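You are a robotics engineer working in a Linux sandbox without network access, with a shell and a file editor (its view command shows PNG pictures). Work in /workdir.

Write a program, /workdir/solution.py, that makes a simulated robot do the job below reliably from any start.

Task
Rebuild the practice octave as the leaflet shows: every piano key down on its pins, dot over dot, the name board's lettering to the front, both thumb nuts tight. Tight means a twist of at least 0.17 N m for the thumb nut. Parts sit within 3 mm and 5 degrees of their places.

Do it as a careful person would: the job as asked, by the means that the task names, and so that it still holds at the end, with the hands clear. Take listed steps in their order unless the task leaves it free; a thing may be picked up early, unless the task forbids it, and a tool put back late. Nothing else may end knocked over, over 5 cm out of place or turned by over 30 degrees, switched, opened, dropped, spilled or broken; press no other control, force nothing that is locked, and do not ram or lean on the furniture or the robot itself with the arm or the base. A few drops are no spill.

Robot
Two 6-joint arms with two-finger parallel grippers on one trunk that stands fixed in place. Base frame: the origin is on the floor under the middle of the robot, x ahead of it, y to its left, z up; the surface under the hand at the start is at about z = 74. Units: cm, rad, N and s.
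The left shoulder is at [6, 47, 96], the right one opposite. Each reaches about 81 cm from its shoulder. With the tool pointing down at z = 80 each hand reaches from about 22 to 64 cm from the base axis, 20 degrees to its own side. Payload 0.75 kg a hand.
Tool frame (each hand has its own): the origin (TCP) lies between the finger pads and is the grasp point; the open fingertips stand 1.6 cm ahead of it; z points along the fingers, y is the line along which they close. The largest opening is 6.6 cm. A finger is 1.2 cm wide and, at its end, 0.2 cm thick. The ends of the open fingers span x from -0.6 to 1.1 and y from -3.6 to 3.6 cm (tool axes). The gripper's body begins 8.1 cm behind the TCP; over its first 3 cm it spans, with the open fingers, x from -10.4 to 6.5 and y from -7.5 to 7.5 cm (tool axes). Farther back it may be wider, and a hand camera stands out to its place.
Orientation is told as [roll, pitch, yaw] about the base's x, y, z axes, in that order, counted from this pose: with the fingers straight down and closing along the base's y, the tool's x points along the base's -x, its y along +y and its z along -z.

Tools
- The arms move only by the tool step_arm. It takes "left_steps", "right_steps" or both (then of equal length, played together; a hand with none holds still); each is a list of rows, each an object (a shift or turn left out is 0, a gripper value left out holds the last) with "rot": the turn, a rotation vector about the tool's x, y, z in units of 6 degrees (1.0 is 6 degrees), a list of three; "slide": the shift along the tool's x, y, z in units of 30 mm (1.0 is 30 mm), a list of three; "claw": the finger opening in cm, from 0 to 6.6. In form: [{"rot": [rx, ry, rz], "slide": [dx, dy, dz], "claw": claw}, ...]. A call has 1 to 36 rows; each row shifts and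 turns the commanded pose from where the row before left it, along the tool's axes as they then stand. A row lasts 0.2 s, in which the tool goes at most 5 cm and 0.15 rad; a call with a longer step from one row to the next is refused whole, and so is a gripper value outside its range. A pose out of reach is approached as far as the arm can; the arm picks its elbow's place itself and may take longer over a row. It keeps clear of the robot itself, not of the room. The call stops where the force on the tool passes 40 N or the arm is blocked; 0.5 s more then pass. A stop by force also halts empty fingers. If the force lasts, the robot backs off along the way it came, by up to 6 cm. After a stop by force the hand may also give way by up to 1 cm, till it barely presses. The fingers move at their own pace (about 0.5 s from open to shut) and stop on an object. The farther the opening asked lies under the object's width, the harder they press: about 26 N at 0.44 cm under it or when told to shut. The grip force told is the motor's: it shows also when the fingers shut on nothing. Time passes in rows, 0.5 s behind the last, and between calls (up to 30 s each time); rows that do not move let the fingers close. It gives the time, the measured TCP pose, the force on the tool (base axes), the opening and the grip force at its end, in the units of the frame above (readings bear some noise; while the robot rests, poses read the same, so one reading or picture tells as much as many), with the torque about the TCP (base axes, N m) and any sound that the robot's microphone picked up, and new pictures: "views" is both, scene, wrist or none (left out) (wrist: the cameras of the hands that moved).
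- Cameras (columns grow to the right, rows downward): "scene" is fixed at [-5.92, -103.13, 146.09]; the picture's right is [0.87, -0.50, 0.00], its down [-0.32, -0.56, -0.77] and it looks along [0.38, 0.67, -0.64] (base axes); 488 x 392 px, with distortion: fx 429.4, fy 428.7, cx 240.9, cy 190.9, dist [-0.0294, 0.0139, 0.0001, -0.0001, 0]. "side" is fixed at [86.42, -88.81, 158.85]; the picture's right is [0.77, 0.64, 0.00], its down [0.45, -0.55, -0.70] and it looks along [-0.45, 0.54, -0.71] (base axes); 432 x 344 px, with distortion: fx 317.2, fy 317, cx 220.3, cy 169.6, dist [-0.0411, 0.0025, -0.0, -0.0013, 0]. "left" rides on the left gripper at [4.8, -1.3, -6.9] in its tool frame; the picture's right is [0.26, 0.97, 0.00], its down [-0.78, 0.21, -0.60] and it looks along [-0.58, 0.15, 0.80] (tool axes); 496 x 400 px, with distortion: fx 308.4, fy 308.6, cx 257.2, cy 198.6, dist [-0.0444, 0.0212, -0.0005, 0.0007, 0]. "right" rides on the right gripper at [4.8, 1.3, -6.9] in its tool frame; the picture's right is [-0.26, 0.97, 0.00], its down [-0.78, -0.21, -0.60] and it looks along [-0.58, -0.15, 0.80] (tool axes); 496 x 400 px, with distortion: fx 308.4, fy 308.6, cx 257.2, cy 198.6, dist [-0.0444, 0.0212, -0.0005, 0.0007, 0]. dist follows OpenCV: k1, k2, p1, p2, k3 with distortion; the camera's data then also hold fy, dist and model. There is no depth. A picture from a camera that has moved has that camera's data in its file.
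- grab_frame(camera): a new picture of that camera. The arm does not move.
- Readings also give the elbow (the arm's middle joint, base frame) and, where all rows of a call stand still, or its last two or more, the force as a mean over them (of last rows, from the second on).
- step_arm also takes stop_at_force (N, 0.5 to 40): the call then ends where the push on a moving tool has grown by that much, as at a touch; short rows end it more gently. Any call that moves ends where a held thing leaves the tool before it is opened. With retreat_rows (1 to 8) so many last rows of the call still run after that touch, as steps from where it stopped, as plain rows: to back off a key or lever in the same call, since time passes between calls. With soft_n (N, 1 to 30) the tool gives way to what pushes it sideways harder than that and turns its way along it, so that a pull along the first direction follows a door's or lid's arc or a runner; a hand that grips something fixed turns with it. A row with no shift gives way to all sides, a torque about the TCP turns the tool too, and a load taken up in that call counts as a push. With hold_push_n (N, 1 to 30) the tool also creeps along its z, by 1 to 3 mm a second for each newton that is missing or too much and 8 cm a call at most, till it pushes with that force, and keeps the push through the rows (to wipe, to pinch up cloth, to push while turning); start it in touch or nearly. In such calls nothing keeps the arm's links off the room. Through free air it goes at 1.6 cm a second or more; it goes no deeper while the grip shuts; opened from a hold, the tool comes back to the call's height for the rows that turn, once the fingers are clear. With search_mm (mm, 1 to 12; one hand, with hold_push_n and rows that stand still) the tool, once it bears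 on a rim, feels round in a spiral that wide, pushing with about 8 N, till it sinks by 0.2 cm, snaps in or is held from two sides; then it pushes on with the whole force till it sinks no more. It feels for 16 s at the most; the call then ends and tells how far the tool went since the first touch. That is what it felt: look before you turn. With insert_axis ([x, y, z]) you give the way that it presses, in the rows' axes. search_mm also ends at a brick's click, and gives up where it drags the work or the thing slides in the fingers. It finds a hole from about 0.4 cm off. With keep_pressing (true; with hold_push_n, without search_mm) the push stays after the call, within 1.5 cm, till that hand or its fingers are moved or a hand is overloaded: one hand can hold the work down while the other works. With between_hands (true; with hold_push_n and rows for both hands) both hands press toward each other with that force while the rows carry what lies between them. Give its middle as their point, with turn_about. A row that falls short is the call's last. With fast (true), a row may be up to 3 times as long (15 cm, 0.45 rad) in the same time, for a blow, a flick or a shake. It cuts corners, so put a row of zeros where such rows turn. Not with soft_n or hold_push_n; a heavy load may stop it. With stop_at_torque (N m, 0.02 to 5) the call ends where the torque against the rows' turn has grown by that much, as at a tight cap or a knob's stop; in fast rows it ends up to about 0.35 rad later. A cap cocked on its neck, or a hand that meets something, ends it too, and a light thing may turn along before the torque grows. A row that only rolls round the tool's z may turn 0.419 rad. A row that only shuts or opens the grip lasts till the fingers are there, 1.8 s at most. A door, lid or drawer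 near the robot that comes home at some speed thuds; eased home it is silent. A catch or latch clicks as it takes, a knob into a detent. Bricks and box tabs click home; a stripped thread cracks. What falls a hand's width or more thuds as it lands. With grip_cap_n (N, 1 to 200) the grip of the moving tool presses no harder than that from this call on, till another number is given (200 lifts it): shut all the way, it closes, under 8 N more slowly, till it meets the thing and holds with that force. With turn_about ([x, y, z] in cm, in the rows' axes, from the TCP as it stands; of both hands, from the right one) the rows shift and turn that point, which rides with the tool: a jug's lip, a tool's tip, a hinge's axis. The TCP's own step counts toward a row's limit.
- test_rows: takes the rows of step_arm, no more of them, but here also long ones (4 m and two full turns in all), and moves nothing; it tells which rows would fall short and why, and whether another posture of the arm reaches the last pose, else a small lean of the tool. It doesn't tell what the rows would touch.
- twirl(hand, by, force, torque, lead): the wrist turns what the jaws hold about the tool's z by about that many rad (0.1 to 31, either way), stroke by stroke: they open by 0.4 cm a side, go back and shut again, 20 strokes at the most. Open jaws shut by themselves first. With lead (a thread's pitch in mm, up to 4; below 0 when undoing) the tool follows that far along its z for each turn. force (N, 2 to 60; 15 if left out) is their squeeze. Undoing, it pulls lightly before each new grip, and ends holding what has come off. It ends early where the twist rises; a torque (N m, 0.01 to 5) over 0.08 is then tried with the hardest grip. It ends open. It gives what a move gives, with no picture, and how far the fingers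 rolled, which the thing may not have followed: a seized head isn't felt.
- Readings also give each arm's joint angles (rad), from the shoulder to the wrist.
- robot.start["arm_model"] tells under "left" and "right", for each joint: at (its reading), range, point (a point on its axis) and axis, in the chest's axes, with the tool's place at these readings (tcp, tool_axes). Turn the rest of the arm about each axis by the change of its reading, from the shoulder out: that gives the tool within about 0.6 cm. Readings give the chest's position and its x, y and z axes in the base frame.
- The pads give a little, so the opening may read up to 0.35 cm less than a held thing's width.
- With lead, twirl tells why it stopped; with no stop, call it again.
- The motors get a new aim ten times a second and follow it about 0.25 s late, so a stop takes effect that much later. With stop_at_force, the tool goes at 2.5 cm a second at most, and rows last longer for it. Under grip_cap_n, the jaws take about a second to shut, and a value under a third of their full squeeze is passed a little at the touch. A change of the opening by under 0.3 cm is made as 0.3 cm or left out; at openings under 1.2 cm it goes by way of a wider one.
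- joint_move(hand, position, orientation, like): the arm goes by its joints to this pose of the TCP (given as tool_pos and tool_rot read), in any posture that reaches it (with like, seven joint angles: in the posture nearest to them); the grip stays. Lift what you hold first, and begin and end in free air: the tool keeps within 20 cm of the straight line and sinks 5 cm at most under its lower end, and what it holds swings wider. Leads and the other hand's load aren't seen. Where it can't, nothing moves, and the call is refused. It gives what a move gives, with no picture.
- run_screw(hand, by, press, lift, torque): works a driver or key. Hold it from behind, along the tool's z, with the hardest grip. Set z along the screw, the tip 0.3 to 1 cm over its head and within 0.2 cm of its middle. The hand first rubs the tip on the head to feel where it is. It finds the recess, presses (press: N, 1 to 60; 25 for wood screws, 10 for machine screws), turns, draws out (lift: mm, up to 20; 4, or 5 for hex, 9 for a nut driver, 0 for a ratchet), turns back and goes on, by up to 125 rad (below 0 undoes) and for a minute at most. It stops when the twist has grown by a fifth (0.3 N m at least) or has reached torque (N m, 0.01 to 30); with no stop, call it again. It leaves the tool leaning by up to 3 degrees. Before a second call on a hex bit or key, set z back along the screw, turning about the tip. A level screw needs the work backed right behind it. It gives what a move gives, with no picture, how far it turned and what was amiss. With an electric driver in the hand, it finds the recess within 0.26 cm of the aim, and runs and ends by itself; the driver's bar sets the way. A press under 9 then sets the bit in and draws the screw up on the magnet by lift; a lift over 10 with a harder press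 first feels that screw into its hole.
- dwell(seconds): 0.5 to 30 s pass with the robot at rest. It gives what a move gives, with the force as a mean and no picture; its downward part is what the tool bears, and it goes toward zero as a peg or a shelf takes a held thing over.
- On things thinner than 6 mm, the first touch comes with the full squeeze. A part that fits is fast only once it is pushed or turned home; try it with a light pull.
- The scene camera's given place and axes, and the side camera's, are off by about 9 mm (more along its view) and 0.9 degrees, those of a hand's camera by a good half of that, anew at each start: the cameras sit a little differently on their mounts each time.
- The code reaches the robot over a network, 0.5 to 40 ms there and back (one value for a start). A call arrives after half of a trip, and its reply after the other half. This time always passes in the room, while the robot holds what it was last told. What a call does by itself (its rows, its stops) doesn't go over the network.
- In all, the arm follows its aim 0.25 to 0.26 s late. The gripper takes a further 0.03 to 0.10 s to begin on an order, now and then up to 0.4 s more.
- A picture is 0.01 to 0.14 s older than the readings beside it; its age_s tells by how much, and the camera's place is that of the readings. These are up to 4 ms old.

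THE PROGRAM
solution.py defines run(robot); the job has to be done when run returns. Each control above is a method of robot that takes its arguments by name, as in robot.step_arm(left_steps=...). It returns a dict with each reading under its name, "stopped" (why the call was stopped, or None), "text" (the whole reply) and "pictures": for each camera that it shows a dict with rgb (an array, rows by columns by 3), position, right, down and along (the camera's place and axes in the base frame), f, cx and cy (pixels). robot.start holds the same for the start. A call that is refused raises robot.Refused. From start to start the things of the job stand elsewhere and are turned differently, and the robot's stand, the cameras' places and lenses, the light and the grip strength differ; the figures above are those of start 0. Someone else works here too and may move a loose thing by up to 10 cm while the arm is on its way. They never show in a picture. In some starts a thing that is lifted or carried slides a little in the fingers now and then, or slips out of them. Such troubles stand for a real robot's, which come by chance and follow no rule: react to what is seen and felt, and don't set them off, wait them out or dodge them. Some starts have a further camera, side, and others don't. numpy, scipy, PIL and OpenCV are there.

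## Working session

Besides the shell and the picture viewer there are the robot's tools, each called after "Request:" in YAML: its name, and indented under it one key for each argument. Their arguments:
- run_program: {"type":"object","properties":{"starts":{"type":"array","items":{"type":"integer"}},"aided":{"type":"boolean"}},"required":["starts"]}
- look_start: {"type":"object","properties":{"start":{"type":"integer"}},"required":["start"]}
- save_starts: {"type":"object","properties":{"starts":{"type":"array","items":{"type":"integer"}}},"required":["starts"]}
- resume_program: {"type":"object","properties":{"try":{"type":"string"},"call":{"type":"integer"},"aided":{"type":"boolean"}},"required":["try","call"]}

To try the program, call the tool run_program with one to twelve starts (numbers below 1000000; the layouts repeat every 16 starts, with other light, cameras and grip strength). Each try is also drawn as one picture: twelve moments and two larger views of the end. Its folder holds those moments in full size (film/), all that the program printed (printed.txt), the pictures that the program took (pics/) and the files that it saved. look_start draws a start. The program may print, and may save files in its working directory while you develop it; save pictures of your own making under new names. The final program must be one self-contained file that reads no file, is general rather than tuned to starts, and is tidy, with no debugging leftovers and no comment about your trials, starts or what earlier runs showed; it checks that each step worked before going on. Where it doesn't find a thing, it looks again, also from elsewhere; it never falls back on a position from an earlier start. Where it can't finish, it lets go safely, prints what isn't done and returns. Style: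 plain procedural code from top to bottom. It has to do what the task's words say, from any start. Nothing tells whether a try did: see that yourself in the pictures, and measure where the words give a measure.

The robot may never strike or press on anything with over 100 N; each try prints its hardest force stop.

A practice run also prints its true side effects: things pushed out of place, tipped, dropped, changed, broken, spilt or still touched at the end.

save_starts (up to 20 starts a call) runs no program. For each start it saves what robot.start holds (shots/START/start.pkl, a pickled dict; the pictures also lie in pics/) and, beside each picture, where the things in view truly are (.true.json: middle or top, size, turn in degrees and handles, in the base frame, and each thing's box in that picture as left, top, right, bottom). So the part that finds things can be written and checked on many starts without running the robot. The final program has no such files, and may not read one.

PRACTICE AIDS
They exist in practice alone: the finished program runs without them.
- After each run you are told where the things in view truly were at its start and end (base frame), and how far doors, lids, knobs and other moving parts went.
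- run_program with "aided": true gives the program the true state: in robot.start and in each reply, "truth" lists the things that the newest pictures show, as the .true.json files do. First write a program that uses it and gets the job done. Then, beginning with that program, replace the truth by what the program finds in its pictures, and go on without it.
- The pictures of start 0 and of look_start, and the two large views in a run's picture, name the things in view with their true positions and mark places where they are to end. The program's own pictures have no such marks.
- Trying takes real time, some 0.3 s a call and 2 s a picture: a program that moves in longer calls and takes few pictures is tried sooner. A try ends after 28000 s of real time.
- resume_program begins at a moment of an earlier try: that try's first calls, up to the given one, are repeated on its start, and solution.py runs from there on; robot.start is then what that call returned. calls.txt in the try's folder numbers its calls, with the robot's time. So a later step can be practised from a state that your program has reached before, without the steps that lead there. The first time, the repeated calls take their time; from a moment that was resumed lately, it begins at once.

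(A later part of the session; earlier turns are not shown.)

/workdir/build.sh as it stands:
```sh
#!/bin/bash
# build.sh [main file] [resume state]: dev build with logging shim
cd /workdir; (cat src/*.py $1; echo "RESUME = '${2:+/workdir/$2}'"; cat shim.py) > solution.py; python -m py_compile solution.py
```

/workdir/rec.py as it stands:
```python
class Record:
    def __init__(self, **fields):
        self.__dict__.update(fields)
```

```bash
cd /workdir && sed -n 1,150p src/g_survey.py | cut -c1-170
```

```text
# ---------------------------------------------------------------- the first look round

FRAME_AREA = ((14, 45), (-44, 16))


def find_frame(bench, arm, shots):
    """Finds the frame in one arm's shots and with it that arm's joint offsets; where it is known about, it is sought there."""
    frame, offsets, pattern = bench.frame, arm.offsets, stencil(bench.frame.form, pose(Z * TABLE))
    hits, area = [], patch(*FRAME_AREA)
    if frame.pose is not None:
        hits, area = [(1.0, frame.pose, shot) for shot in shots], patch_round(frame.pose, 7)
    hits += [(*hit, shot) for shot in shots for hit in search([shot], [pattern], area, np.arange(-0.4, 0.41, 0.04), 2)[0]]
    hits.sort(key=lambda hit: -hit[0])
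    for aside, (score, a, first) in itertools.product((0, KEY_PITCH, -KEY_PITCH), hits[:8]):
        frame.pose, arm.offsets = shifted(a, Y * aside), offsets
        for shot in shots:
            shot.slack = np.zeros(6)
        for chosen in ([first], shots):
            match = refine(chosen, [frame], {frame: lying(frame.pose, 10, 0.3)}, WIDE, [arm])[frame]
            if match.share < 0.35:
                break
        else:
            return frame.pose
    frame.pose, arm.offsets = None, np.zeros(6)
    raise Setback("the frame is not in sight")


def join_arms(bench, seen):
    """Turns each arm about its shoulder till both see the frame in one place."""
    swings = [np.r_[np.cross(Z, a[:3, 3] - arm.shoulder)[:2], 25] for arm, a in zip(bench.arms, seen)]
    apart = gap(*seen)[[0, 1, 5]] * [1, 1, 25]
    angles = np.linalg.lstsq(np.c_[swings[0], -swings[1]], apart, rcond=None)[0]
    for arm, angle in zip(bench.arms, angles):
        arm.offsets = arm.offsets + angle * np.eye(6)[0]
    first = bench.arms[0]
    bench.frame.pose = pose(first.shoulder, turn(Z * angles[0])) @ pose(-first.shoulder) @ seen[0]


def footprint(form, a, margin=0.0):
    return cv2.convexHull(np.float32([corner[:2] + margin * np.array(side) for corner in apply(a, form.corners.reshape(-1, 3))
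                                      for side in ((1, 0), (0, 1), (-1, 0), (0, -1))]))


def uncovered(bench, outlines):
    """The map cells of the table that lie outside these footprints."""
    cells = bench.worktop.copy()
    for outline in outlines:
        rows, columns = cells_at(outline[:, 0])
        cv2.fillConvexPoly(cells, np.c_[columns, rows].astype(np.int32), 0)
    return cells


def top_of(thing):
    return apply(thing.pose, thing.form.corners)[..., 2].max()


def taken(bench, part, a):
    """Whether a good share of the room that the part would fill in the pose a belongs to another thing."""
    own = footprint(part.form, a)
    return any(cv2.intersectConvexConvex(own, footprint(thing.form, thing.pose))[0] > 0.3 * cv2.contourArea(own)
               and top_of(thing) > a[2, 3] + 0.5 for thing in bench.things
               if thing.pose is not None and thing not in (part, bench.platform))


def sample_tints(shots, things, part, points, normal):
    """Tints of points on one face of a part (NaN where hidden), from the shot that shows them best, and how well."""
    best, found = 0, None
    for shot in shots:
        shown, bodies = bodies_in(shot, things)
        if part in shown:
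            a = bodies[shown.index(part)][1]
            places = apply(a, points)
            flat = places[:, :2] / np.maximum(places[:, 2:], 0.1)
            clear = cast(bodies + masks_in(shot), flat).depth > places[:, 2] - 0.3
            clear &= colours_at(shot.picture, flat[None])[1][0]
            middle = places.mean(0)
            size = -(a[:3, :3] @ normal) @ middle / norm(middle) ** 2 * clear.mean() ** 2
            if size > best and clear.mean() > 0.6:
                best, found = size, cv2.remap(tints(shot), *to_pixels(shot.picture, flat[None]), cv2.INTER_LINEAR)[0]
                found[~clear] = np.nan
    return best, found


def dot_name(shots, things, key):
    """Which white key this is, by the colour of its dot; None where the dot does not show."""
    ring = [(-11.17 + 0.55 * np.cos(angle), 0.55 * np.sin(angle), 1.8) for angle in np.arange(18) * np.pi / 9]
    beside = [(-11.17 + ahead * x, aside * y, 1.8) for x, y in ((0.75, 0.8), (1.0, 0.55), (1.1, 0.1))
              for ahead in (1, -1) for aside in (1, -1)]
    size, found = sample_tints(shots, things, key, ring + beside, Z)
    if size < 0.01:
        return None
    dot = found[:18] - np.nanmedian(found[18:], axis=0)
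    dot = np.nanmedian(dot[np.argsort(-np.abs(dot).sum(1))[:12]], axis=0)
    known = (LOG_PAINTS[[PAINT[colour] for colour in WHITE_KEYS]] - LOG_PAINTS[PAINT["white"]]) @ TINT_AXES.T
    misses = np.hypot(np.angle((dot[1:] @ (1, 1j)) / (known[:, 1:] @ (1, 1j))), 0.7 * (dot[0] - 0.9 * known[:, 0]))
    return list(WHITE_KEYS)[misses.argmin()] + " key" if misses.min() < 0.4 and norm(dot[1:]) > 0.13 else None


def lettered_side(shots, things, board):
    """On which side of its y axis the name board has its gold lettering: 1, -1, or None where neither side shows."""
    sides = []
    for side in (1, -1):
        points = [(x, side * 0.51, z) for x in np.linspace(-4.5, 4.5, 70) for z in np.linspace(1.2, 2.7, 10)]
        size, found = sample_tints(shots, things, board, points, Y * side)
        if size > 0.006:
            low, high = np.nanpercentile(found[:, 2], (20, 92))
            sides.append((size, side if high - low > 0.1 else -side))
    return max(sides)[1] if sides else None


def underside(shots, things, bar):
    """Where the name board has its felt or the front strip its pin holes: 1 below, -1 on top, 0 where neither face shows."""
    votes = [(0.0, 0)]
    for side, end in itertools.product((1, -1), (8, -8)):
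        points = [(end + x / 10, y, bar.form.high[2] if side < 0 else SHADE) for y in (-0.15, 0, 0.15) for x in range(-15, 16)]
        size, found = sample_tints(shots, things, bar, points, -Z * side)
        if size > 0.008 and np.isfinite(found).all():
            pit = cv2.morphologyEx(found[:, 0].reshape(3, -1).copy(), cv2.MORPH_BLACKHAT, np.ones((1, 11)))[:, 5:-5].max()
            marked = np.median(found[:, 1]) > 0.06 if bar.kind == "name" else pit > 0.03 + 6 * size
            votes.append((3 * size, side) if marked else (size, -side))
    return max(votes)[1]


def best_shots(shots, point, count):
    """The shots that have the point nearest and well in view."""
    places = [apply(inverse(camera_pose(shot)), point) for shot in shots]
    costs = [norm(p) + 100 * (np.abs(p[:2]) > p[2] * np.array([0.7, 0.55])).any() for p in places]
    return [shots[n] for n in np.argsort(costs)[:count]]


def try_place(bench, shots, part, a):
    """Fits a part to the shots near the pose a; gives the share of its edges that were found."""
    part.pose = a
    chosen = [Record(**vars(shot)) for shot in best_shots(shots, a[:3, 3], 3)]
    return refine(chosen, [part, *near(bench, part, 3)], {part: lying(a, 1.0, 0.08)}, WIDE[3:])[part].share


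def settle(bench, shots, part, a):
    """The same, with tries farther along the part where the first does not convince, and a cheek block both ways round."""
    best = (-1, a)
    for along in (0, 1.6, -1.6, 3.2, -3.2):
        for yaw in (0, np.pi) if part.kind == "cheek" else (0,):
            share = try_place(bench, shots, part, nudged(a @ pose(X * along), np.r_[0, 0, 0, Z * yaw]))
            best = max(best, (share, part.pose), key=lambda item: item[0])
        if best[0] > 0.42 or part.kind == "nut":
            break
    share, part.pose = best
    return share
```

```bash
cd /workdir && cat src/i_start.py | cut -c1-170; grep -n "strip" mock.py | cut -c1-220
```

```text
# ---------------------------------------------------------------- getting to know the bench

FIRST_VIEWS = {  # x, y, z, yaw and pitch of the tool
    "right": ((28, -60, 100, 0.26, 0.25), (48, -60, 99, 0.26, 0.15), (50, -42, 99, 0.26, 0.1), (28, -42, 100, 0.26, 0.25),
              (26, -26, 100, 0.26, 0.25), (46, -24, 98, 0.26, 0.05), (27, -9, 100, 0.26, 0.25)),
    "left": ((28, 37, 100, -0.26, 0.25), (49, 34, 99, -0.26, 0.15), (46, 14, 98, -0.26, 0.05), (28, 21, 100, -0.26, 0.25),
             (27, 5, 100, -0.26, 0.25)),
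}


def set_up(robot):
    bench = Record(robot=robot, arms=[make_arm(robot.start, side) for side in ("right", "left")], parts=make_parts(),
                   frame=make_part("frame", "fixed", frame_solids()), platform=make_platform(),
                   backdrop=np.full((len(MAP_XS), len(MAP_YS)), 99.0), doubt=None, least_match=0.15, upset=False)
    bench.things = [bench.frame, bench.platform, *bench.parts]
    read_arms(bench, robot.start)
    return bench


def sweep(bench, arm):
    """Shots of the arm's half of the table, each time from a little elsewhere."""
    make_way(bench, arm)
    shots, aside = [], (0, 5, -5)[arm.sweeps % 3]
    arm.sweeps += 1
    for x, y, z, yaw, pitch in FIRST_VIEWS[arm.side]:
        travel(bench, arm, drawn_in(arm, hand_pose((x, y + aside, z), yaw - aside / 20, pitch)), claw=6.6)
        shots.append(snap(bench, arm))
    return shots


def calibrate(bench):
    """Looks over the table with both hands, finds the frame and learns the errors of the joints and cameras."""
    shots, seen = [], []
    for arm in bench.arms:
        own = sweep(bench, arm)
        arm.mount = twist(np.median([mount_in(shot) for shot in own], axis=0))
        arm.table_hue = commonest_hue(own)
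        if bench.frame.pose is None:
            find_frame(bench, arm, own[-3:])
        middle, close = apply(bench.frame.pose, (12, 0, BOARD)), []
        for turned, slant in ((0, 0.5), (-1.0, 0.3), (1.2, 0.2)):
            close += view(bench, arm, middle, heading(arm, middle) + turned, distance=24 + 3 * arm.sweeps, slant=slant)
        seen.append(find_frame(bench, arm, close + own[-1:]))
        shots += own + close
    join_arms(bench, seen)
    refine(shots, [bench.frame, bench.platform], {bench.frame: lying(bench.frame.pose, 10, 0.3)}, MEDIUM, bench.arms)
    return shots


def loose_parts(bench):
    return [part for part in bench.parts if part.pose is not None and part.base is None and part.holder is None]


def freedom(part, shift, angle):
    """The spread of a loose part's pose: one that rests on a level top can only slide and turn."""
    return np.repeat([shift, angle], 3) * [1, 0.3, 0.3, 1, 0.5, 0.5] if part.askew else lying(part.pose, shift, angle)


def survey(bench):
    """Finds the frame and the parts."""
    shots = calibrate(bench)
    locate(bench, shots)
    spreads = {thing: lying(thing.pose, 1, 0.1) for thing in [bench.frame, *loose_parts(bench)]}
    refine(shots, bench.things, spreads, FINE, bench.arms)
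    map_table(bench, shots)
    bench.home = bench.frame.pose
    return True


def complete_survey(bench):
    """Seeks what the first look round missed; of parts that are alike, the leftmost is then meant for the leftmost place."""
    seek_all(bench)
    for kind in ("black", "cheek", "nut"):
        alike = [part for part in loose_parts(bench) if part.kind == kind]
        for part, a in zip(alike, sorted((part.pose for part in alike), key=lambda a: -a[1, 3])):
            part.pose = a
    return True


def place_frame(bench, a):
    bench.frame.pose = a
    for part in bench.parts:
        if part.base:
            part.pose = a @ part.place


def check_frame(bench, match):
    if match.count > 200 and match.overall < bench.least_match:
        bench.doubt = match.overall
        raise Setback("the frame does not look as it should")


def seek_frame(bench):
    """Finds the frame anew, with what is on it, near where it was."""
    frame, before = bench.frame, bench.frame.pose
    middle = apply(before, (12, 0, BOARD))
    solids = frame.solids + [Record(points=apply(part.place, item.points), paint=item.paint, traced=False)
                             for part in bench.parts if part.base for item in part.solids]
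    pattern, area = stencil(shape(solids), pose(Z * TABLE)), patch_round(before, 15)
    arms = sorted((arm for arm in bench.arms if not arm.held), key=lambda arm: norm(middle - arm.shoulder))
    for arm, distance in itertools.product(arms, (28, 38)):
        shots = [shot for turned in (0, -0.8, 0.8) for shot in view(bench, arm, middle, heading(arm, middle) + turned, distance=distance)]
        tried = []
        for score, a in [(0, before), *search(shots, [pattern], area, yaw_of(before) + np.arange(-0.6, 0.61, 0.04), 1)[0]]:
            place_frame(bench, a)
            match = refine([Record(**vars(shot)) for shot in shots], bench.things, {frame: lying(a, 1, 0.05)}, WIDE)[frame]
            tried.append((min(match.overall, 1.3 * match.share), frame.pose))
        score, a = max(tried, key=lambda item: item[0])
        note("frame sought", [s for s, a in tried], gap(before, a))
        place_frame(bench, a if score > 0.25 else before)
        if score > 0.25:
            unmoved = bench.doubt and norm(gap(before, a) * [1, 1, 1, 20, 20, 20]) < 0.4
            bench.least_match, bench.doubt = 0.7 * bench.doubt if unmoved else 0.15, None
            return take_stock(bench, shots)
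    raise Setback("the frame is not in sight")


def views_round(bench, a, length):
    """Shots of the place where a thing of this half length was in the pose a, and of what lies round it."""
    shots, middle = [], np.r_[a[:2, 3], 2 + (SHELF if over_shelf(a) else TABLE)]
    arm = nearest_arm(bench, middle)
    for ahead, aside in ((0, 0), (-1, 0), (0, 1), (1, 0), (0, -1)):
        shift = turn(Z * yaw_of(a)) @ (ahead * max(length, 7), aside * 8, 0)
        yaw = np.arctan2(shift[1], shift[0]) if ahead else heading(arm, middle)
        shots += view(bench, arm, middle + shift, yaw, distance=25, slant=0.45)
    return shots


def absent(match):
    return match.count > 70 and match.overall < 0.14


def take_stock(bench, shots):
    """Fits the shots to what is known, and forgets the loose parts that are no longer where they were."""
    spreads = {part: freedom(part, 0.3, 0.02) for part in loose_parts(bench)}
    matches = refine(shots, bench.things, {bench.frame: lying(bench.frame.pose, 0.1, 0.005), **spreads}, MEDIUM)
    for part in spreads:
        if absent(matches[part]):
            note("absent", part.name, matches[part].overall, matches[part].share, matches[part].count)
            lose(part)


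def seek(bench, part):
    """Looks for a part round where it was last seen, then over the whole table, and then round what looked like it there."""
    before, finds = part.last_seen, []
    for close, enough in ((True, SURE), (False, np.inf), (True, LIKELY)):
        if close and part.last_seen is None:
            continue
        area = patch_round(part.last_seen, 18) if close else patch(*WORKTOP)
        shots = views_round(bench, part.last_seen, part.form.high[0]) if close else sum((sweep(bench, arm) for arm in bench.arms), [])
        take_stock(bench, shots)
        score, a = best_pose(bench, shots, part, area)
        note("sought", part.name, close, score, a is not None and untwist(a))
        finds += [Record(score=score, shots=shots, pose=a)] * close
        for find in sorted(finds, key=lambda find: -find.score):
            if find.score > enough and part.pose is None:
                adopt(bench, find.shots, part, find.pose)
        if part.pose is not None:
            break
        part.last_seen = a if score > 0.6 * LIKELY else part.last_seen
    part.sought = True
    part.unmoved = before is not None and part.pose is not None and np.abs(apply(part.pose - before, part_points(part))).max() < 0.5


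def seek_all(bench):
    """Seeks the parts that have gone missing, since the hands could run into them."""
    for part in bench.parts:
        if part.pose is None and not part.sought:
            seek(bench, part)
83:                for yaw in (0, np.pi)[:1 + (p.kind in ('strip', 'rail', 'name'))]:
144:                    if t.kind in KEYS and t.base and a.held and a.held.kind == 'strip' or t.kind in KEYS and t.base and s.parts[15].base and norm(a.pose[:3, 3] - s.parts[15].pose[:3, 3]) < 5: continue
```

```bash
cd /workdir && diff -r src tmp/src_v28 && ./build.sh main.py && tail -5 solution.py && df -h /workdir | tail -1 && du -sh runs
```

```text
    _L = _Log(robot)
    try: _run(_L)
    except Exception: _tb.print_exc(); note(_tb.format_exc())
    if _pending: _flush(_L.bench)
    note('cpu', _time.process_time())
/dev/vda        252G   11G   71G  13% /
8.1G	runs
```

Request:
run_program:
  starts: [104,105,106,107,108,111,114,115,116,117,118,119]

```text
start 104: the program ran to its end; ended at 2303 s after 863 calls; force stops 0; side effects: none; picture: runs/029_start104/film.png
truly, at the start (base frame, cm): red dot piano key middle [40.0, -36.8, 74.9], turned -91.0 degrees; orange dot piano key middle [39.3, 16.1, 74.9], turned -88.0 degrees; yellow dot piano key middle [39.0, -47.5, 74.9], turned -91.0 degrees; green dot piano key middle [34.9, 3.0, 74.9], turned -92.0 degrees; teal dot piano key middle [35.7, 27.3, 74.9], turned -89.0 degrees; blue dot piano key middle [34.7, -61.7, 74.9], turned -105.0 degrees; purple dot piano key middle [38.0, 11.8, 74.9], turned -90.0 degrees; pink dot piano key middle [42.2, -42.0, 74.9], turned -87.0 degrees; black piano key middle [36.9, 21.8, 75.5], turned -88.0 degrees; black piano key middle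 [39.0, 7.4, 75.5], turned -87.0 degrees; black piano key middle [37.2, -32.1, 75.5], turned -94.0 degrees; black piano key middle [36.1, -52.3, 75.5], turned -85.0 degrees; black piano key middle [41.0, 34.4, 75.5], turned -77.0 degrees; cheek block middle [63.1, -5.9, 76.2], turned -109.0 degrees; cheek block middle [63.6, -28.3, 76.2], turned 30.0 degrees; front strip middle [54.7, 15.3, 75.1], turned -91.0 degrees
truly, at the end (base frame, cm): red dot piano key middle [38.0, -8.8, 77.8], turned -90.0 degrees; orange dot piano key middle [37.8, -11.2, 77.8], turned -91.0 degrees; yellow dot piano key middle [37.9, -13.5, 77.8], turned -90.0 degrees; green dot piano key middle [38.0, -15.9, 77.8], turned -90.0 degrees; teal dot piano key middle [37.9, -18.2, 77.8], turned -90.0 degrees; blue dot piano key middle [37.9, -20.6, 77.8], turned -90.0 degrees; purple dot piano key middle [37.8, -22.9, 77.8], turned -91.0 degrees; pink dot piano key middle [37.9, -25.3, 77.8], turned -90.0 degrees; black piano key middle [40.3, -12.6, 78.4], turned -91.0 degrees; black piano key middle [40.2, -16.7, 78.4], turned -90.0 degrees; black piano key middle [40.2, -19.4, 78.4], turned -91.0 degrees; black piano key middle [40.3, -22.1, 78.4], turned -90.0 degrees; black piano key middle [40.3, -9.8, 78.4], turned -91.0 degrees; cheek block middle [31.0, -6.2, 77.9], turned -90.0 degrees; cheek block middle [30.8, -27.7, 77.9], turned -90.0 degrees; front strip middle [24.1, -17.0, 76.8], turned -90.0 degrees
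Setback: the black key slipped out of the hand.
Setback: the cheek block is not where it was.
The octave is rebuilt and both thumb nuts are tight.

start 105: the program ran to its end; ended at 2590 s after 911 calls; force stops 0; side effects: none; picture: runs/029_start105/film.png
truly, at the start (base frame, cm): red dot piano key middle [34.1, -35.3, 74.9], turned -90.0 degrees; orange dot piano key middle [35.2, 16.5, 74.9], turned -90.0 degrees; yellow dot piano key middle [38.0, -47.0, 74.9], turned -90.0 degrees; green dot piano key middle [41.9, 0.2, 74.9], turned -88.0 degrees; teal dot piano key middle [39.5, 27.8, 74.9], turned -94.0 degrees; blue dot piano key middle [35.1, -56.1, 74.9], turned -88.0 degrees; purple dot piano key middle [36.2, 10.4, 74.9], turned -90.0 degrees; pink dot piano key middle [39.7, -42.4, 74.9], turned -89.0 degrees; black piano key middle [39.4, 21.9, 75.5], turned -82.0 degrees; black piano key middle [36.5, 6.5, 75.5], turned -91.0 degrees; black piano key middle [37.9, -31.2, 75.5], turned -86.0 degrees; black piano key middle [41.8, -51.8, 75.5], turned -91.0 degrees; black piano key middle [35.4, 32.7, 75.5], turned -86.0 degrees; cheek block middle [64.0, -4.7, 76.2], turned 157.0 degrees; cheek block middle [61.7, -25.0, 76.2], turned -66.0 degrees; front strip middle [56.5, 19.2, 75.1], turned -90.0 degrees
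truly, at the end (base frame, cm): red dot piano key middle [37.3, -7.9, 77.8], turned -90.0 degrees; orange dot piano key middle [37.3, -10.2, 77.8], turned -90.0 degrees; yellow dot piano key middle [37.3, -12.6, 77.8], turned -90.0 degrees; green dot piano key middle [37.4, -14.9, 77.8], turned -90.0 degrees; teal dot piano key middle [37.3, -17.3, 77.8], turned -90.0 degrees; blue dot piano key middle [37.2, -19.6, 77.8], turned -90.0 degrees; purple dot piano key middle [37.2, -22.0, 77.8], turned -90.0 degrees; pink dot piano key middle [37.2, -24.3, 77.8], turned -90.0 degrees; black piano key middle [39.6, -11.7, 78.4], turned -90.0 degrees; black piano key middle [39.6, -15.8, 78.4], turned -91.0 degrees; black piano key middle [39.6, -18.5, 78.4], turned -90.0 degrees; black piano key middle [39.5, -21.1, 78.4], turned -90.0 degrees; black piano key middle [39.6, -8.8, 78.4], turned -90.0 degrees; cheek block middle [30.3, -5.3, 77.9], turned -90.0 degrees; cheek block middle [30.2, -26.8, 77.9], turned -90.0 degrees; front strip middle [23.5, -16.1, 76.8], turned -90.0 degrees
Setback: the yellow key slipped out of the hand.
Setback: the green key is not where it was.
Setback: the name board slipped out of the hand.
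The octave is rebuilt and both thumb nuts are tight.

start 106: the program did not end by itself; ended at 834 s after 394 calls; force stops 0; side effects: octave sharp2 is still touched; picture: runs/029_start106/film.png
truly, at the start (base frame, cm): red dot piano key middle [34.1, -35.5, 74.9], turned -92.0 degrees; orange dot piano key middle [38.3, 17.6, 74.9], turned -88.0 degrees; yellow dot piano key middle [36.5, -45.8, 74.9], turned -90.0 degrees; green dot piano key middle [35.8, 0.8, 74.9], turned -89.0 degrees; teal dot piano key middle [38.5, 27.3, 74.9], turned -91.0 degrees; blue dot piano key middle [34.2, -61.0, 74.9], turned -91.0 degrees; purple dot piano key middle [34.6, 12.1, 74.9], turned -89.0 degrees; pink dot piano key middle [36.1, -41.5, 74.9], turned -89.0 degrees; black piano key middle [41.0, 22.1, 75.5], turned -92.0 degrees; black piano key middle [34.9, 6.8, 75.5], turned -81.0 degrees; black piano key middle [31.8, -31.1, 75.5], turned -90.0 degrees; black piano key middle [32.8, -53.9, 75.5], turned -79.0 degrees; black piano key middle [47.2, 35.7, 75.5], turned -104.0 degrees; cheek block middle [69.1, 8.9, 76.2], turned 56.0 degrees; cheek block middle [60.5, -7.5, 76.2], turned 39.0 degrees; front strip middle [55.0, 17.5, 75.1], turned -95.0 degrees
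truly, at the end (base frame, cm): red dot piano key middle [38.1, -8.5, 77.8], turned -91.0 degrees; orange dot piano key middle [38.1, -10.9, 77.8], turned -91.0 degrees; yellow dot piano key middle [38.0, -13.2, 77.8], turned -90.0 degrees; green dot piano key middle [38.0, -15.6, 77.8], turned -90.0 degrees; teal dot piano key middle [38.0, -17.9, 77.8], turned -90.0 degrees; blue dot piano key middle [38.0, -20.3, 77.8], turned -90.0 degrees; purple dot piano key middle [38.0, -22.6, 77.8], turned -90.0 degrees; pink dot piano key middle [38.1, -25.0, 77.8], turned -90.0 degrees; black piano key middle [40.4, -12.3, 78.4], turned -90.0 degrees; black piano key middle [40.2, -16.4, 79.8], turned -91.0 degrees; black piano key middle [31.8, -31.1, 75.5], turned -90.0 degrees; black piano key middle [32.8, -53.9, 75.5], turned -79.0 degrees; black piano key middle [40.5, -9.5, 78.4], turned -91.0 degrees; cheek block middle [69.1, 8.9, 76.2], turned 56.0 degrees; cheek block middle [60.5, -7.5, 76.2], turned 39.0 degrees; front strip middle [55.0, 17.5, 75.1], turned -95.0 degrees

start 107: the program ran to its end; ended at 2101 s after 784 calls; force stops 0; side effects: none; picture: runs/029_start107/film.png
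truly, at the start (base frame, cm): red dot piano key middle [39.0, -41.7, 74.9], turned -89.0 degrees; orange dot piano key middle [37.8, 13.5, 74.9], turned -92.0 degrees; yellow dot piano key middle [36.2, -52.4, 74.9], turned -94.0 degrees; green dot piano key middle [38.5, -3.2, 74.9], turned -96.0 degrees; teal dot piano key middle [42.7, 21.4, 74.9], turned 87.0 degrees; blue dot piano key middle [36.3, -64.4, 74.9], turned -96.0 degrees; purple dot piano key middle [35.3, 6.7, 74.9], turned -90.0 degrees; pink dot piano key middle [39.3, -46.1, 74.9], turned -91.0 degrees; black piano key middle [39.4, 17.2, 75.5], turned -90.0 degrees; black piano key middle [37.4, 3.1, 75.5], turned -90.0 degrees; black piano key middle [49.2, -36.2, 75.5], turned -92.0 degrees; black piano key middle [33.4, -58.3, 75.5], turned -97.0 degrees; black piano key middle [38.0, 27.8, 75.5], turned -90.0 degrees; cheek block middle [58.3, -8.3, 76.2], turned -171.0 degrees; cheek block middle [62.4, -30.8, 76.2], turned -100.0 degrees; front strip middle [42.3, 33.9, 75.1], turned -174.0 degrees
truly, at the end (base frame, cm): red dot piano key middle [39.6, -11.8, 77.8], turned -90.0 degrees; orange dot piano key middle [39.5, -14.1, 77.8], turned -90.0 degrees; yellow dot piano key middle [39.6, -16.5, 77.8], turned -90.0 degrees; green dot piano key middle [39.7, -18.8, 77.8], turned -90.0 degrees; teal dot piano key middle [39.7, -21.2, 77.8], turned -90.0 degrees; blue dot piano key middle [39.6, -23.5, 77.8], turned -90.0 degrees; purple dot piano key middle [39.6, -25.9, 77.8], turned -90.0 degrees; pink dot piano key middle [39.6, -28.3, 77.8], turned -90.0 degrees; black piano key middle [41.9, -15.6, 78.4], turned -91.0 degrees; black piano key middle [42.0, -19.7, 78.4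], turned -90.0 degrees; black piano key middle [42.0, -22.4, 78.4], turned -90.0 degrees; black piano key middle [41.9, -25.1, 78.4], turned -90.0 degrees; black piano key middle [41.8, -12.8, 78.4], turned -90.0 degrees; cheek block middle [32.6, -9.2, 77.9], turned -90.0 degrees; cheek block middle [32.6, -30.7, 77.9], turned -90.0 degrees; front strip middle [25.9, -20.0, 76.8], turned 90.0 degrees
Setback: the green key is not where it was.
The octave is rebuilt and both thumb nuts are tight.

start 108: the program ran to its end; ended at 3477 s after 1149 calls; force stops 0; side effects: none; picture: runs/029_start108/film.png
truly, at the start (base frame, cm): red dot piano key middle [34.2, -26.9, 74.9], turned -90.0 degrees; orange dot piano key middle [31.0, 27.0, 74.9], turned -95.0 degrees; yellow dot piano key middle [32.6, -37.9, 74.9], turned -86.0 degrees; green dot piano key middle [33.9, 11.5, 74.9], turned -94.0 degrees; teal dot piano key middle [31.0, 38.5, 74.9], turned -87.0 degrees; blue dot piano key middle [32.8, -48.1, 74.9], turned -87.0 degrees; purple dot piano key middle [34.2, 22.0, 74.9], turned -90.0 degrees; pink dot piano key middle [34.3, -32.0, 74.9], turned -89.0 degrees; black piano key middle [38.1, 33.3, 75.5], turned -88.0 degrees; black piano key middle [33.6, 17.0, 75.5], turned -84.0 degrees; black piano key middle [42.9, -20.2, 75.5], turned -89.0 degrees; black piano key middle [34.4, -42.8, 75.5], turned -94.0 degrees; black piano key middle [39.0, 48.3, 75.5], turned 102.0 degrees; cheek block middle [55.3, -1.1, 76.2], turned 4.0 degrees; cheek block middle [73.5, -37.4, 76.2], turned 72.0 degrees; front strip middle [50.7, 13.6, 75.1], turned 91.0 degrees
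truly, at the end (base frame, cm): red dot piano key middle [36.1, 3.0, 77.8], turned -90.0 degrees; orange dot piano key middle [36.2, 0.6, 77.8], turned -90.0 degrees; yellow dot piano key middle [36.4, -1.7, 77.8], turned -89.0 degrees; green dot piano key middle [36.4, -4.0, 77.8], turned -90.0 degrees; teal dot piano key middle [36.4, -6.4, 77.8], turned -90.0 degrees; blue dot piano key middle [36.3, -8.7, 77.8], turned -89.0 degrees; purple dot piano key middle [36.4, -11.1, 77.8], turned -89.0 degrees; pink dot piano key middle [36.5, -13.4, 77.8], turned -90.0 degrees; black piano key middle [38.7, 2.1, 78.4], turned -89.0 degrees; black piano key middle [38.5, -0.7, 78.4], turned -89.0 degrees; black piano key middle [38.8, -4.9, 78.4], turned -90.0 degrees; black piano key middle [38.6, -7.5, 78.4], turned -89.0 degrees; black piano key middle [38.8, -10.2, 78.4], turned -89.0 degrees; cheek block middle [29.2, 5.5, 77.9], turned -90.0 degrees; cheek block middle [29.5, -16.0, 77.9], turned -89.0 degrees; front strip middle [22.5, -5.4, 76.8], turned 91.0 degrees
Setback: the black key is not where it was.
Setback: the black key is not in sight.
Setback: the black key is not in sight.
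Setback: the black key is not in sight.
Setback: the black key is not where it was.
Setback: the grip missed the thumb nut.
The octave is rebuilt and both thumb nuts are tight.

start 111: the program ran to its end; ended at 2002 s after 776 calls; force stops 0; side effects: none; picture: runs/029_start111/film.png
truly, at the start (base frame, cm): red dot piano key middle [33.8, -37.2, 74.9], turned -90.0 degrees; orange dot piano key middle [34.0, 15.8, 74.9], turned -89.0 degrees; yellow dot piano key middle [32.9, -46.1, 74.9], turned -94.0 degrees; green dot piano key middle [29.8, 2.5, 74.9], turned -94.0 degrees; teal dot piano key middle [33.0, 27.5, 74.9], turned -90.0 degrees; blue dot piano key middle [31.6, -58.4, 74.9], turned -90.0 degrees; purple dot piano key middle [31.7, 10.2, 74.9], turned -90.0 degrees; pink dot piano key middle [32.5, -41.3, 74.9], turned -89.0 degrees; black piano key middle [35.5, 22.2, 75.5], turned 89.0 degrees; black piano key middle [34.4, 6.8, 75.5], turned -90.0 degrees; black piano key middle [42.1, -30.6, 75.5], turned -92.0 degrees; black piano key middle [29.7, -52.5, 75.5], turned -88.0 degrees; black piano key middle [31.0, 36.0, 75.5], turned -62.0 degrees; cheek block middle [58.2, -24.7, 76.2], turned -5.0 degrees; cheek block middle [63.4, -37.4, 76.2], turned 177.0 degrees; front strip middle [56.6, 11.1, 75.1], turned -82.0 degrees
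truly, at the end (base frame, cm): red dot piano key middle [36.6, -7.8, 77.8], turned -90.0 degrees; orange dot piano key middle [36.6, -10.1, 77.8], turned -90.0 degrees; yellow dot piano key middle [36.6, -12.5, 77.8], turned -90.0 degrees; green dot piano key middle [36.7, -14.8, 77.8], turned -90.0 degrees; teal dot piano key middle [36.7, -17.2, 77.8], turned -90.0 degrees; blue dot piano key middle [36.6, -19.5, 77.8], turned -90.0 degrees; purple dot piano key middle [36.6, -21.8, 77.8], turned -90.0 degrees; pink dot piano key middle [36.7, -24.2, 77.8], turned -90.0 degrees; black piano key middle [38.9, -11.6, 78.4], turned -90.0 degrees; black piano key middle [38.9, -15.6, 78.4], turned -90.0 degrees; black piano key middle [38.9, -18.3, 78.4], turned -90.0 degrees; black piano key middle [39.0, -21.0, 78.4], turned -90.0 degrees; black piano key middle [39.0, -8.7, 78.4], turned -90.0 degrees; cheek block middle [29.6, -5.3, 77.9], turned -90.0 degrees; cheek block middle [29.7, -26.8, 77.9], turned -90.0 degrees; front strip middle [22.8, -16.1, 76.8], turned -90.0 degrees
The octave is rebuilt and both thumb nuts are tight.

start 114: the program ran to its end; ended at 3395 s after 1206 calls; force stops 0; side effects: none; picture: runs/029_start114/film.png
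truly, at the start (base frame, cm): red dot piano key middle [34.1, -37.5, 74.9], turned -93.0 degrees; orange dot piano key middle [36.7, 17.9, 74.9], turned -93.0 degrees; yellow dot piano key middle [43.2, -46.2, 74.9], turned -89.0 degrees; green dot piano key middle [38.0, 1.5, 74.9], turned -84.0 degrees; teal dot piano key middle [39.2, 26.7, 74.9], turned -87.0 degrees; blue dot piano key middle [38.0, -57.5, 74.9], turned -90.0 degrees; purple dot piano key middle [37.4, 11.8, 74.9], turned -91.0 degrees; pink dot piano key middle [35.9, -42.0, 74.9], turned -91.0 degrees; black piano key middle [37.3, 21.9, 75.5], turned -90.0 degrees; black piano key middle [39.4, 6.8, 75.5], turned -90.0 degrees; black piano key middle [36.5, -33.3, 75.5], turned -90.0 degrees; black piano key middle [32.3, -50.9, 75.5], turned -90.0 degrees; black piano key middle [32.9, 34.9, 75.5], turned -94.0 degrees; cheek block middle [61.7, -20.7, 76.2], turned -158.0 degrees; cheek block middle [60.3, -4.4, 76.2], turned 35.0 degrees; front strip middle [68.1, 25.9, 75.1], turned 69.0 degrees
truly, at the end (base frame, cm): red dot piano key middle [38.0, -8.0, 77.8], turned -92.0 degrees; orange dot piano key middle [38.0, -10.3, 77.8], turned -91.0 degrees; yellow dot piano key middle [37.9, -12.6, 77.8], turned -91.0 degrees; green dot piano key middle [38.0, -15.0, 77.8], turned -91.0 degrees; teal dot piano key middle [37.9, -17.4, 77.8], turned -92.0 degrees; blue dot piano key middle [37.7, -19.7, 77.8], turned -91.0 degrees; purple dot piano key middle [37.7, -22.1, 77.8], turned -91.0 degrees; pink dot piano key middle [37.7, -24.4, 77.8], turned -91.0 degrees; black piano key middle [40.2, -11.8, 78.4], turned -91.0 degrees; black piano key middle [40.2, -15.9, 78.4],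 turned -91.0 degrees; black piano key middle [40.1, -18.6, 78.4], turned -92.0 degrees; black piano key middle [40.0, -21.3, 78.4], turned -91.0 degrees; black piano key middle [40.3, -9.0, 78.4], turned -92.0 degrees; cheek block middle [30.6, -26.7, 77.9], turned -91.0 degrees; cheek block middle [31.1, -5.3, 77.9], turned -91.0 degrees; front strip middle [24.1, -15.9, 76.8], turned -91.0 degrees
Setback: the teal key is not where it was.
Setback: the pink key slipped out of the hand.
Setback: the pink key slipped out of the hand.
Setback: the black key slipped out of the hand.
Setback: the thumb nut is not in sight.
Setback: the thumb nut is not in sight.
Setback: the thumb nut is not in sight.
Setback: the thumb nut is not in sight.
Setback: the thumb nut is not in sight.
The octave is rebuilt and both thumb nuts are tight.

start 115: the program ran to its end; ended at 2465 s after 932 calls; force stops 0; side effects: none; picture: runs/029_start115/film.png
truly, at the start (base frame, cm): red dot piano key middle [37.3, -35.9, 74.9], turned -86.0 degrees; orange dot piano key middle [41.6, 16.7, 74.9], turned -90.0 degrees; yellow dot piano key middle [40.7, -46.3, 74.9], turned -85.0 degrees; green dot piano key middle [41.1, 1.2, 74.9], turned -91.0 degrees; teal dot piano key middle [43.6, 27.3, 74.9], turned -96.0 degrees; blue dot piano key middle [46.2, -57.6, 74.9], turned -92.0 degrees; purple dot piano key middle [35.4, 11.7, 74.9], turned -94.0 degrees; pink dot piano key middle [35.1, -40.7, 74.9], turned -90.0 degrees; black piano key middle [39.3, 22.3, 75.5], turned -88.0 degrees; black piano key middle [45.2, 5.9, 75.5], turned -94.0 degrees; black piano key middle [39.0, -30.6, 75.5], turned -95.0 degrees; black piano key middle [38.0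, -51.8, 75.5], turned -95.0 degrees; black piano key middle [44.1, 36.0, 75.5], turned -79.0 degrees; cheek block middle [61.6, -8.2, 76.2], turned 85.0 degrees; cheek block middle [61.5, -24.8, 76.2], turned 78.0 degrees; front strip middle [68.3, 20.4, 75.1], turned -64.0 degrees
truly, at the end (base frame, cm): red dot piano key middle [36.2, -6.7, 77.8], turned -90.0 degrees; orange dot piano key middle [36.2, -9.0, 77.8], turned -90.0 degrees; yellow dot piano key middle [36.2, -11.4, 77.8], turned -90.0 degrees; green dot piano key middle [36.3, -13.7, 77.8], turned -90.0 degrees; teal dot piano key middle [36.3, -16.1, 77.8], turned -90.0 degrees; blue dot piano key middle [36.2, -18.4, 77.8], turned -90.0 degrees; purple dot piano key middle [36.2, -20.8, 77.8], turned -90.0 degrees; pink dot piano key middle [36.2, -23.1, 77.8], turned -90.0 degrees; black piano key middle [38.5, -10.4, 78.4], turned -90.0 degrees; black piano key middle [38.6, -14.6, 78.4], turned -90.0 degrees; black piano key middle [38.5, -17.2, 78.4], turned -90.0 degrees; black piano key middle [38.6, -19.9, 78.4], turned -90.0 degrees; black piano key middle [38.5, -7.6, 78.4], turned -90.0 degrees; cheek block middle [29.2, -4.1, 77.9], turned -90.0 degrees; cheek block middle [29.2, -25.6, 77.9], turned -90.0 degrees; front strip middle [22.4, -14.8, 76.8], turned -90.0 degrees
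The octave is rebuilt and both thumb nuts are tight.

start 116: the program ran to its end; ended at 2738 s after 1008 calls; force stops 0; side effects: none; picture: runs/029_start116/film.png
truly, at the start (base frame, cm): red dot piano key middle [36.6, -25.3, 74.9], turned -90.0 degrees; orange dot piano key middle [39.3, 27.3, 74.9], turned -89.0 degrees; yellow dot piano key middle [40.0, -36.8, 74.9], turned -93.0 degrees; green dot piano key middle [34.8, 12.0, 74.9], turned -94.0 degrees; teal dot piano key middle [38.3, 38.0, 74.9], turned -91.0 degrees; blue dot piano key middle [37.6, -49.1, 74.9], turned -80.0 degrees; purple dot piano key middle [33.8, 21.0, 74.9], turned -87.0 degrees; pink dot piano key middle [34.8, -30.8, 74.9], turned -92.0 degrees; black piano key middle [38.5, 33.2, 75.5], turned -97.0 degrees; black piano key middle [39.4, 16.8, 75.5], turned -90.0 degrees; black piano key middle [33.4, -20.9, 75.5], turned -88.0 degrees; black piano key middle [31.4, -42.6, 75.5], turned -92.0 degrees; black piano key middle [38.8, 45.7, 75.5], turned 98.0 degrees; cheek block middle [63.6, 0.6, 76.2], turned 47.0 degrees; cheek block middle [61.8, -14.8, 76.2], turned -4.0 degrees; front strip middle [58.3, 22.7, 75.1], turned -93.0 degrees
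truly, at the end (base frame, cm): red dot piano key middle [37.9, 4.3, 77.8], turned -90.0 degrees; orange dot piano key middle [37.8, 1.9, 77.8], turned -90.0 degrees; yellow dot piano key middle [37.9, -0.5, 77.8], turned -90.0 degrees; green dot piano key middle [38.0, -2.8, 77.8], turned -90.0 degrees; teal dot piano key middle [38.0, -5.1, 77.8], turned -90.0 degrees; blue dot piano key middle [37.7, -7.5, 77.8], turned -90.0 degrees; purple dot piano key middle [37.8, -9.8, 77.8], turned -90.0 degrees; pink dot piano key middle [38.0, -12.1, 77.8], turned -90.0 degrees; black piano key middle [40.2, 0.5, 78.4], turned -90.0 degrees; black piano key middle [40.2, -3.6, 78.4], turned -90.0 degrees; black piano key middle [40.3, -6.3, 78.4], turned -90.0 degrees; black piano key middle [40.2, -9.0, 78.4], turned -90.0 degrees; black piano key middle [40.3, 3.3, 78.4], turned -90.0 degrees; cheek block middle [30.9, 6.9, 77.9], turned -90.0 degrees; cheek block middle [30.9, -14.6, 77.9], turned -90.0 degrees; front strip middle [24.0, -4.0, 76.8], turned -90.0 degrees
Setback: the green key slipped out of the hand.
Setback: the green key slipped out of the hand.
Setback: the cheek block slipped out of the hand.
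Setback: the thumb nut is not on its stud.
The octave is rebuilt and both thumb nuts are tight.

start 117: the program ran to its end; ended at 2206 s after 809 calls; force stops 0; side effects: none; picture: runs/029_start117/film.png
truly, at the start (base frame, cm): red dot piano key middle [38.8, -35.6, 74.9], turned -88.0 degrees; orange dot piano key middle [39.6, 15.7, 74.9], turned -90.0 degrees; yellow dot piano key middle [37.4, -46.0, 74.9], turned -88.0 degrees; green dot piano key middle [39.4, 2.4, 74.9], turned -86.0 degrees; teal dot piano key middle [35.9, 27.5, 74.9], turned -96.0 degrees; blue dot piano key middle [34.8, -55.8, 74.9], turned -89.0 degrees; purple dot piano key middle [38.0, 11.8, 74.9], turned -90.0 degrees; pink dot piano key middle [37.5, -40.7, 74.9], turned -90.0 degrees; black piano key middle [38.4, 21.4, 75.5], turned -84.0 degrees; black piano key middle [41.0, 6.7, 75.5], turned -89.0 degrees; black piano key middle [47.8, -30.2, 75.5], turned -87.0 degrees; black piano key middle [39.4, -51.4, 75.5], turned -87.0 degrees; black piano key middle [46.6, 35.0, 75.5], turned -83.0 degrees; cheek block middle [62.6, -6.4, 76.2], turned -150.0 degrees; cheek block middle [63.6, -21.1, 76.2], turned 48.0 degrees; front strip middle [55.6, 17.3, 75.1], turned -86.0 degrees
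truly, at the end (base frame, cm): red dot piano key middle [36.8, -8.0, 77.8], turned -91.0 degrees; orange dot piano key middle [36.8, -10.3, 77.8], turned -91.0 degrees; yellow dot piano key middle [36.7, -12.7, 77.8], turned -91.0 degrees; green dot piano key middle [36.8, -15.0, 77.8], turned -91.0 degrees; teal dot piano key middle [36.8, -17.4, 77.8], turned -90.0 degrees; blue dot piano key middle [36.6, -19.7, 77.8], turned -91.0 degrees; purple dot piano key middle [36.5, -22.1, 77.8], turned -91.0 degrees; pink dot piano key middle [36.7, -24.4, 77.8], turned -91.0 degrees; black piano key middle [39.0, -11.8, 78.4], turned -91.0 degrees; black piano key middle [39.0, -15.9, 78.4], turned -91.0 degrees; black piano key middle [38.9, -18.6, 78.4], turned -91.0 degrees; black piano key middle [38.9, -21.3, 78.4], turned -91.0 degrees; black piano key middle [39.1, -8.9, 78.4], turned -91.0 degrees; cheek block middle [29.8, -5.3, 77.9], turned -91.0 degrees; cheek block middle [29.5, -26.8, 77.9], turned -91.0 degrees; front strip middle [22.9, -16.1, 76.8], turned -91.0 degrees
The octave is rebuilt and both thumb nuts are tight.

start 118: the program did not end by itself; ended at 591 s after 280 calls; force stops 0; side effects: none; picture: runs/029_start118/film.png
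truly, at the start (base frame, cm): red dot piano key middle [34.6, -36.8, 74.9], turned -96.0 degrees; orange dot piano key middle [37.4, 18.1, 74.9], turned -89.0 degrees; yellow dot piano key middle [37.3, -48.2, 74.9], turned -91.0 degrees; green dot piano key middle [36.5, 0.9, 74.9], turned -91.0 degrees; teal dot piano key middle [38.0, 27.5, 74.9], turned -90.0 degrees; blue dot piano key middle [39.6, -57.3, 74.9], turned -94.0 degrees; purple dot piano key middle [41.1, 11.0, 74.9], turned -88.0 degrees; pink dot piano key middle [35.8, -42.3, 74.9], turned -91.0 degrees; black piano key middle [38.7, 23.1, 75.5], turned -91.0 degrees; black piano key middle [39.2, 5.7, 75.5], turned -83.0 degrees; black piano key middle [44.6, -29.9, 75.5], turned -89.0 degrees; black piano key middle [39.5, -52.0, 75.5], turned -91.0 degrees; black piano key middle [50.8, 32.6, 75.5], turned -96.0 degrees; cheek block middle [62.0, -9.3, 76.2], turned 22.0 degrees; cheek block middle [67.5, -51.8, 76.2], turned -80.0 degrees; front strip middle [32.8, 39.3, 75.1], turned 179.0 degrees
truly, at the end (base frame, cm): red dot piano key middle [37.8, -7.8, 77.8], turned -91.0 degrees; orange dot piano key middle [37.6, -10.2, 77.8], turned -91.0 degrees; yellow dot piano key middle [37.6, -12.6, 77.8], turned -91.0 degrees; green dot piano key middle [37.6, -14.9, 77.8], turned -90.0 degrees; teal dot piano key middle [37.5, -17.2, 77.8], turned -91.0 degrees; blue dot piano key middle [37.5, -19.6, 77.8], turned -91.0 degrees; purple dot piano key middle [39.2, 1.6, 74.9], turned 91.0 degrees; pink dot piano key middle [35.8, -42.3, 74.9], turned -91.0 degrees; black piano key middle [38.7, 23.1, 75.5], turned -91.0 degrees; black piano key middle [39.2, 5.7, 75.5], turned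 -83.0 degrees; black piano key middle [44.6, -29.9, 75.5], turned -89.0 degrees; black piano key middle [39.5, -52.0, 75.5], turned -91.0 degrees; black piano key middle [50.8, 32.6, 75.5], turned -96.0 degrees; cheek block middle [62.0, -9.3, 76.2], turned 22.0 degrees; cheek block middle [67.5, -51.8, 76.2], turned -80.0 degrees; front strip middle [32.8, 39.3, 75.1], turned 179.0 degrees
Setback: the red key slipped out of the hand.
Setback: the purple key is not where it was.

start 119: the program ran to its end; ended at 2136 s after 796 calls; force stops 0; side effects: none; picture: runs/029_start119/film.png
truly, at the start (base frame, cm): red dot piano key middle [38.0, -36.5, 74.9], turned -90.0 degrees; orange dot piano key middle [35.1, 17.9, 74.9], turned -92.0 degrees; yellow dot piano key middle [39.3, -47.9, 74.9], turned -87.0 degrees; green dot piano key middle [34.2, 2.8, 74.9], turned -91.0 degrees; teal dot piano key middle [37.9, 26.4, 74.9], turned -90.0 degrees; blue dot piano key middle [37.8, -61.7, 74.9], turned -102.0 degrees; purple dot piano key middle [34.7, 11.7, 74.9], turned -95.0 degrees; pink dot piano key middle [38.3, -41.1, 74.9], turned -88.0 degrees; black piano key middle [39.4, 22.2, 75.5], turned -90.0 degrees; black piano key middle [39.4, 6.8, 75.5], turned -90.0 degrees; black piano key middle [37.3, -30.9, 75.5], turned -89.0 degrees; black piano key middle [41.7, -53.6, 75.5], turned -91.0 degrees; black piano key middle [31.7, 36.2, 75.5], turned -86.0 degrees; cheek block middle [61.1, -3.9, 76.2], turned 135.0 degrees; cheek block middle [67.6, -30.5, 76.2], turned 0.0 degrees; front strip middle [55.0, 17.1, 75.1], turned -92.0 degrees
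truly, at the end (base frame, cm): red dot piano key middle [36.9, -7.8, 77.8], turned -90.0 degrees; orange dot piano key middle [36.8, -10.2, 77.8], turned -91.0 degrees; yellow dot piano key middle [36.9, -12.5, 77.8], turned -90.0 degrees; green dot piano key middle [36.9, -14.9, 77.8], turned -90.0 degrees; teal dot piano key middle [36.9, -17.2, 77.8], turned -90.0 degrees; blue dot piano key middle [36.8, -19.6, 77.8], turned -91.0 degrees; purple dot piano key middle [36.8, -21.9, 77.8], turned -91.0 degrees; pink dot piano key middle [36.6, -24.3, 77.8], turned -90.0 degrees; black piano key middle [39.2, -11.6, 78.4], turned -90.0 degrees; black piano key middle [39.2, -15.7, 78.4], turned -91.0 degrees; black piano key middle [39.1, -18.4, 78.4], turned -91.0 degrees; black piano key middle [39.1, -21.1, 78.4], turned -91.0 degrees; black piano key middle [39.1, -8.8, 78.4], turned -91.0 degrees; cheek block middle [29.9, -5.3, 77.9], turned -90.0 degrees; cheek block middle [29.7, -26.7, 77.9], turned -91.0 degrees; front strip middle [23.0, -15.9, 76.8], turned -91.0 degrees
The octave is rebuilt and both thumb nuts are tight.
```

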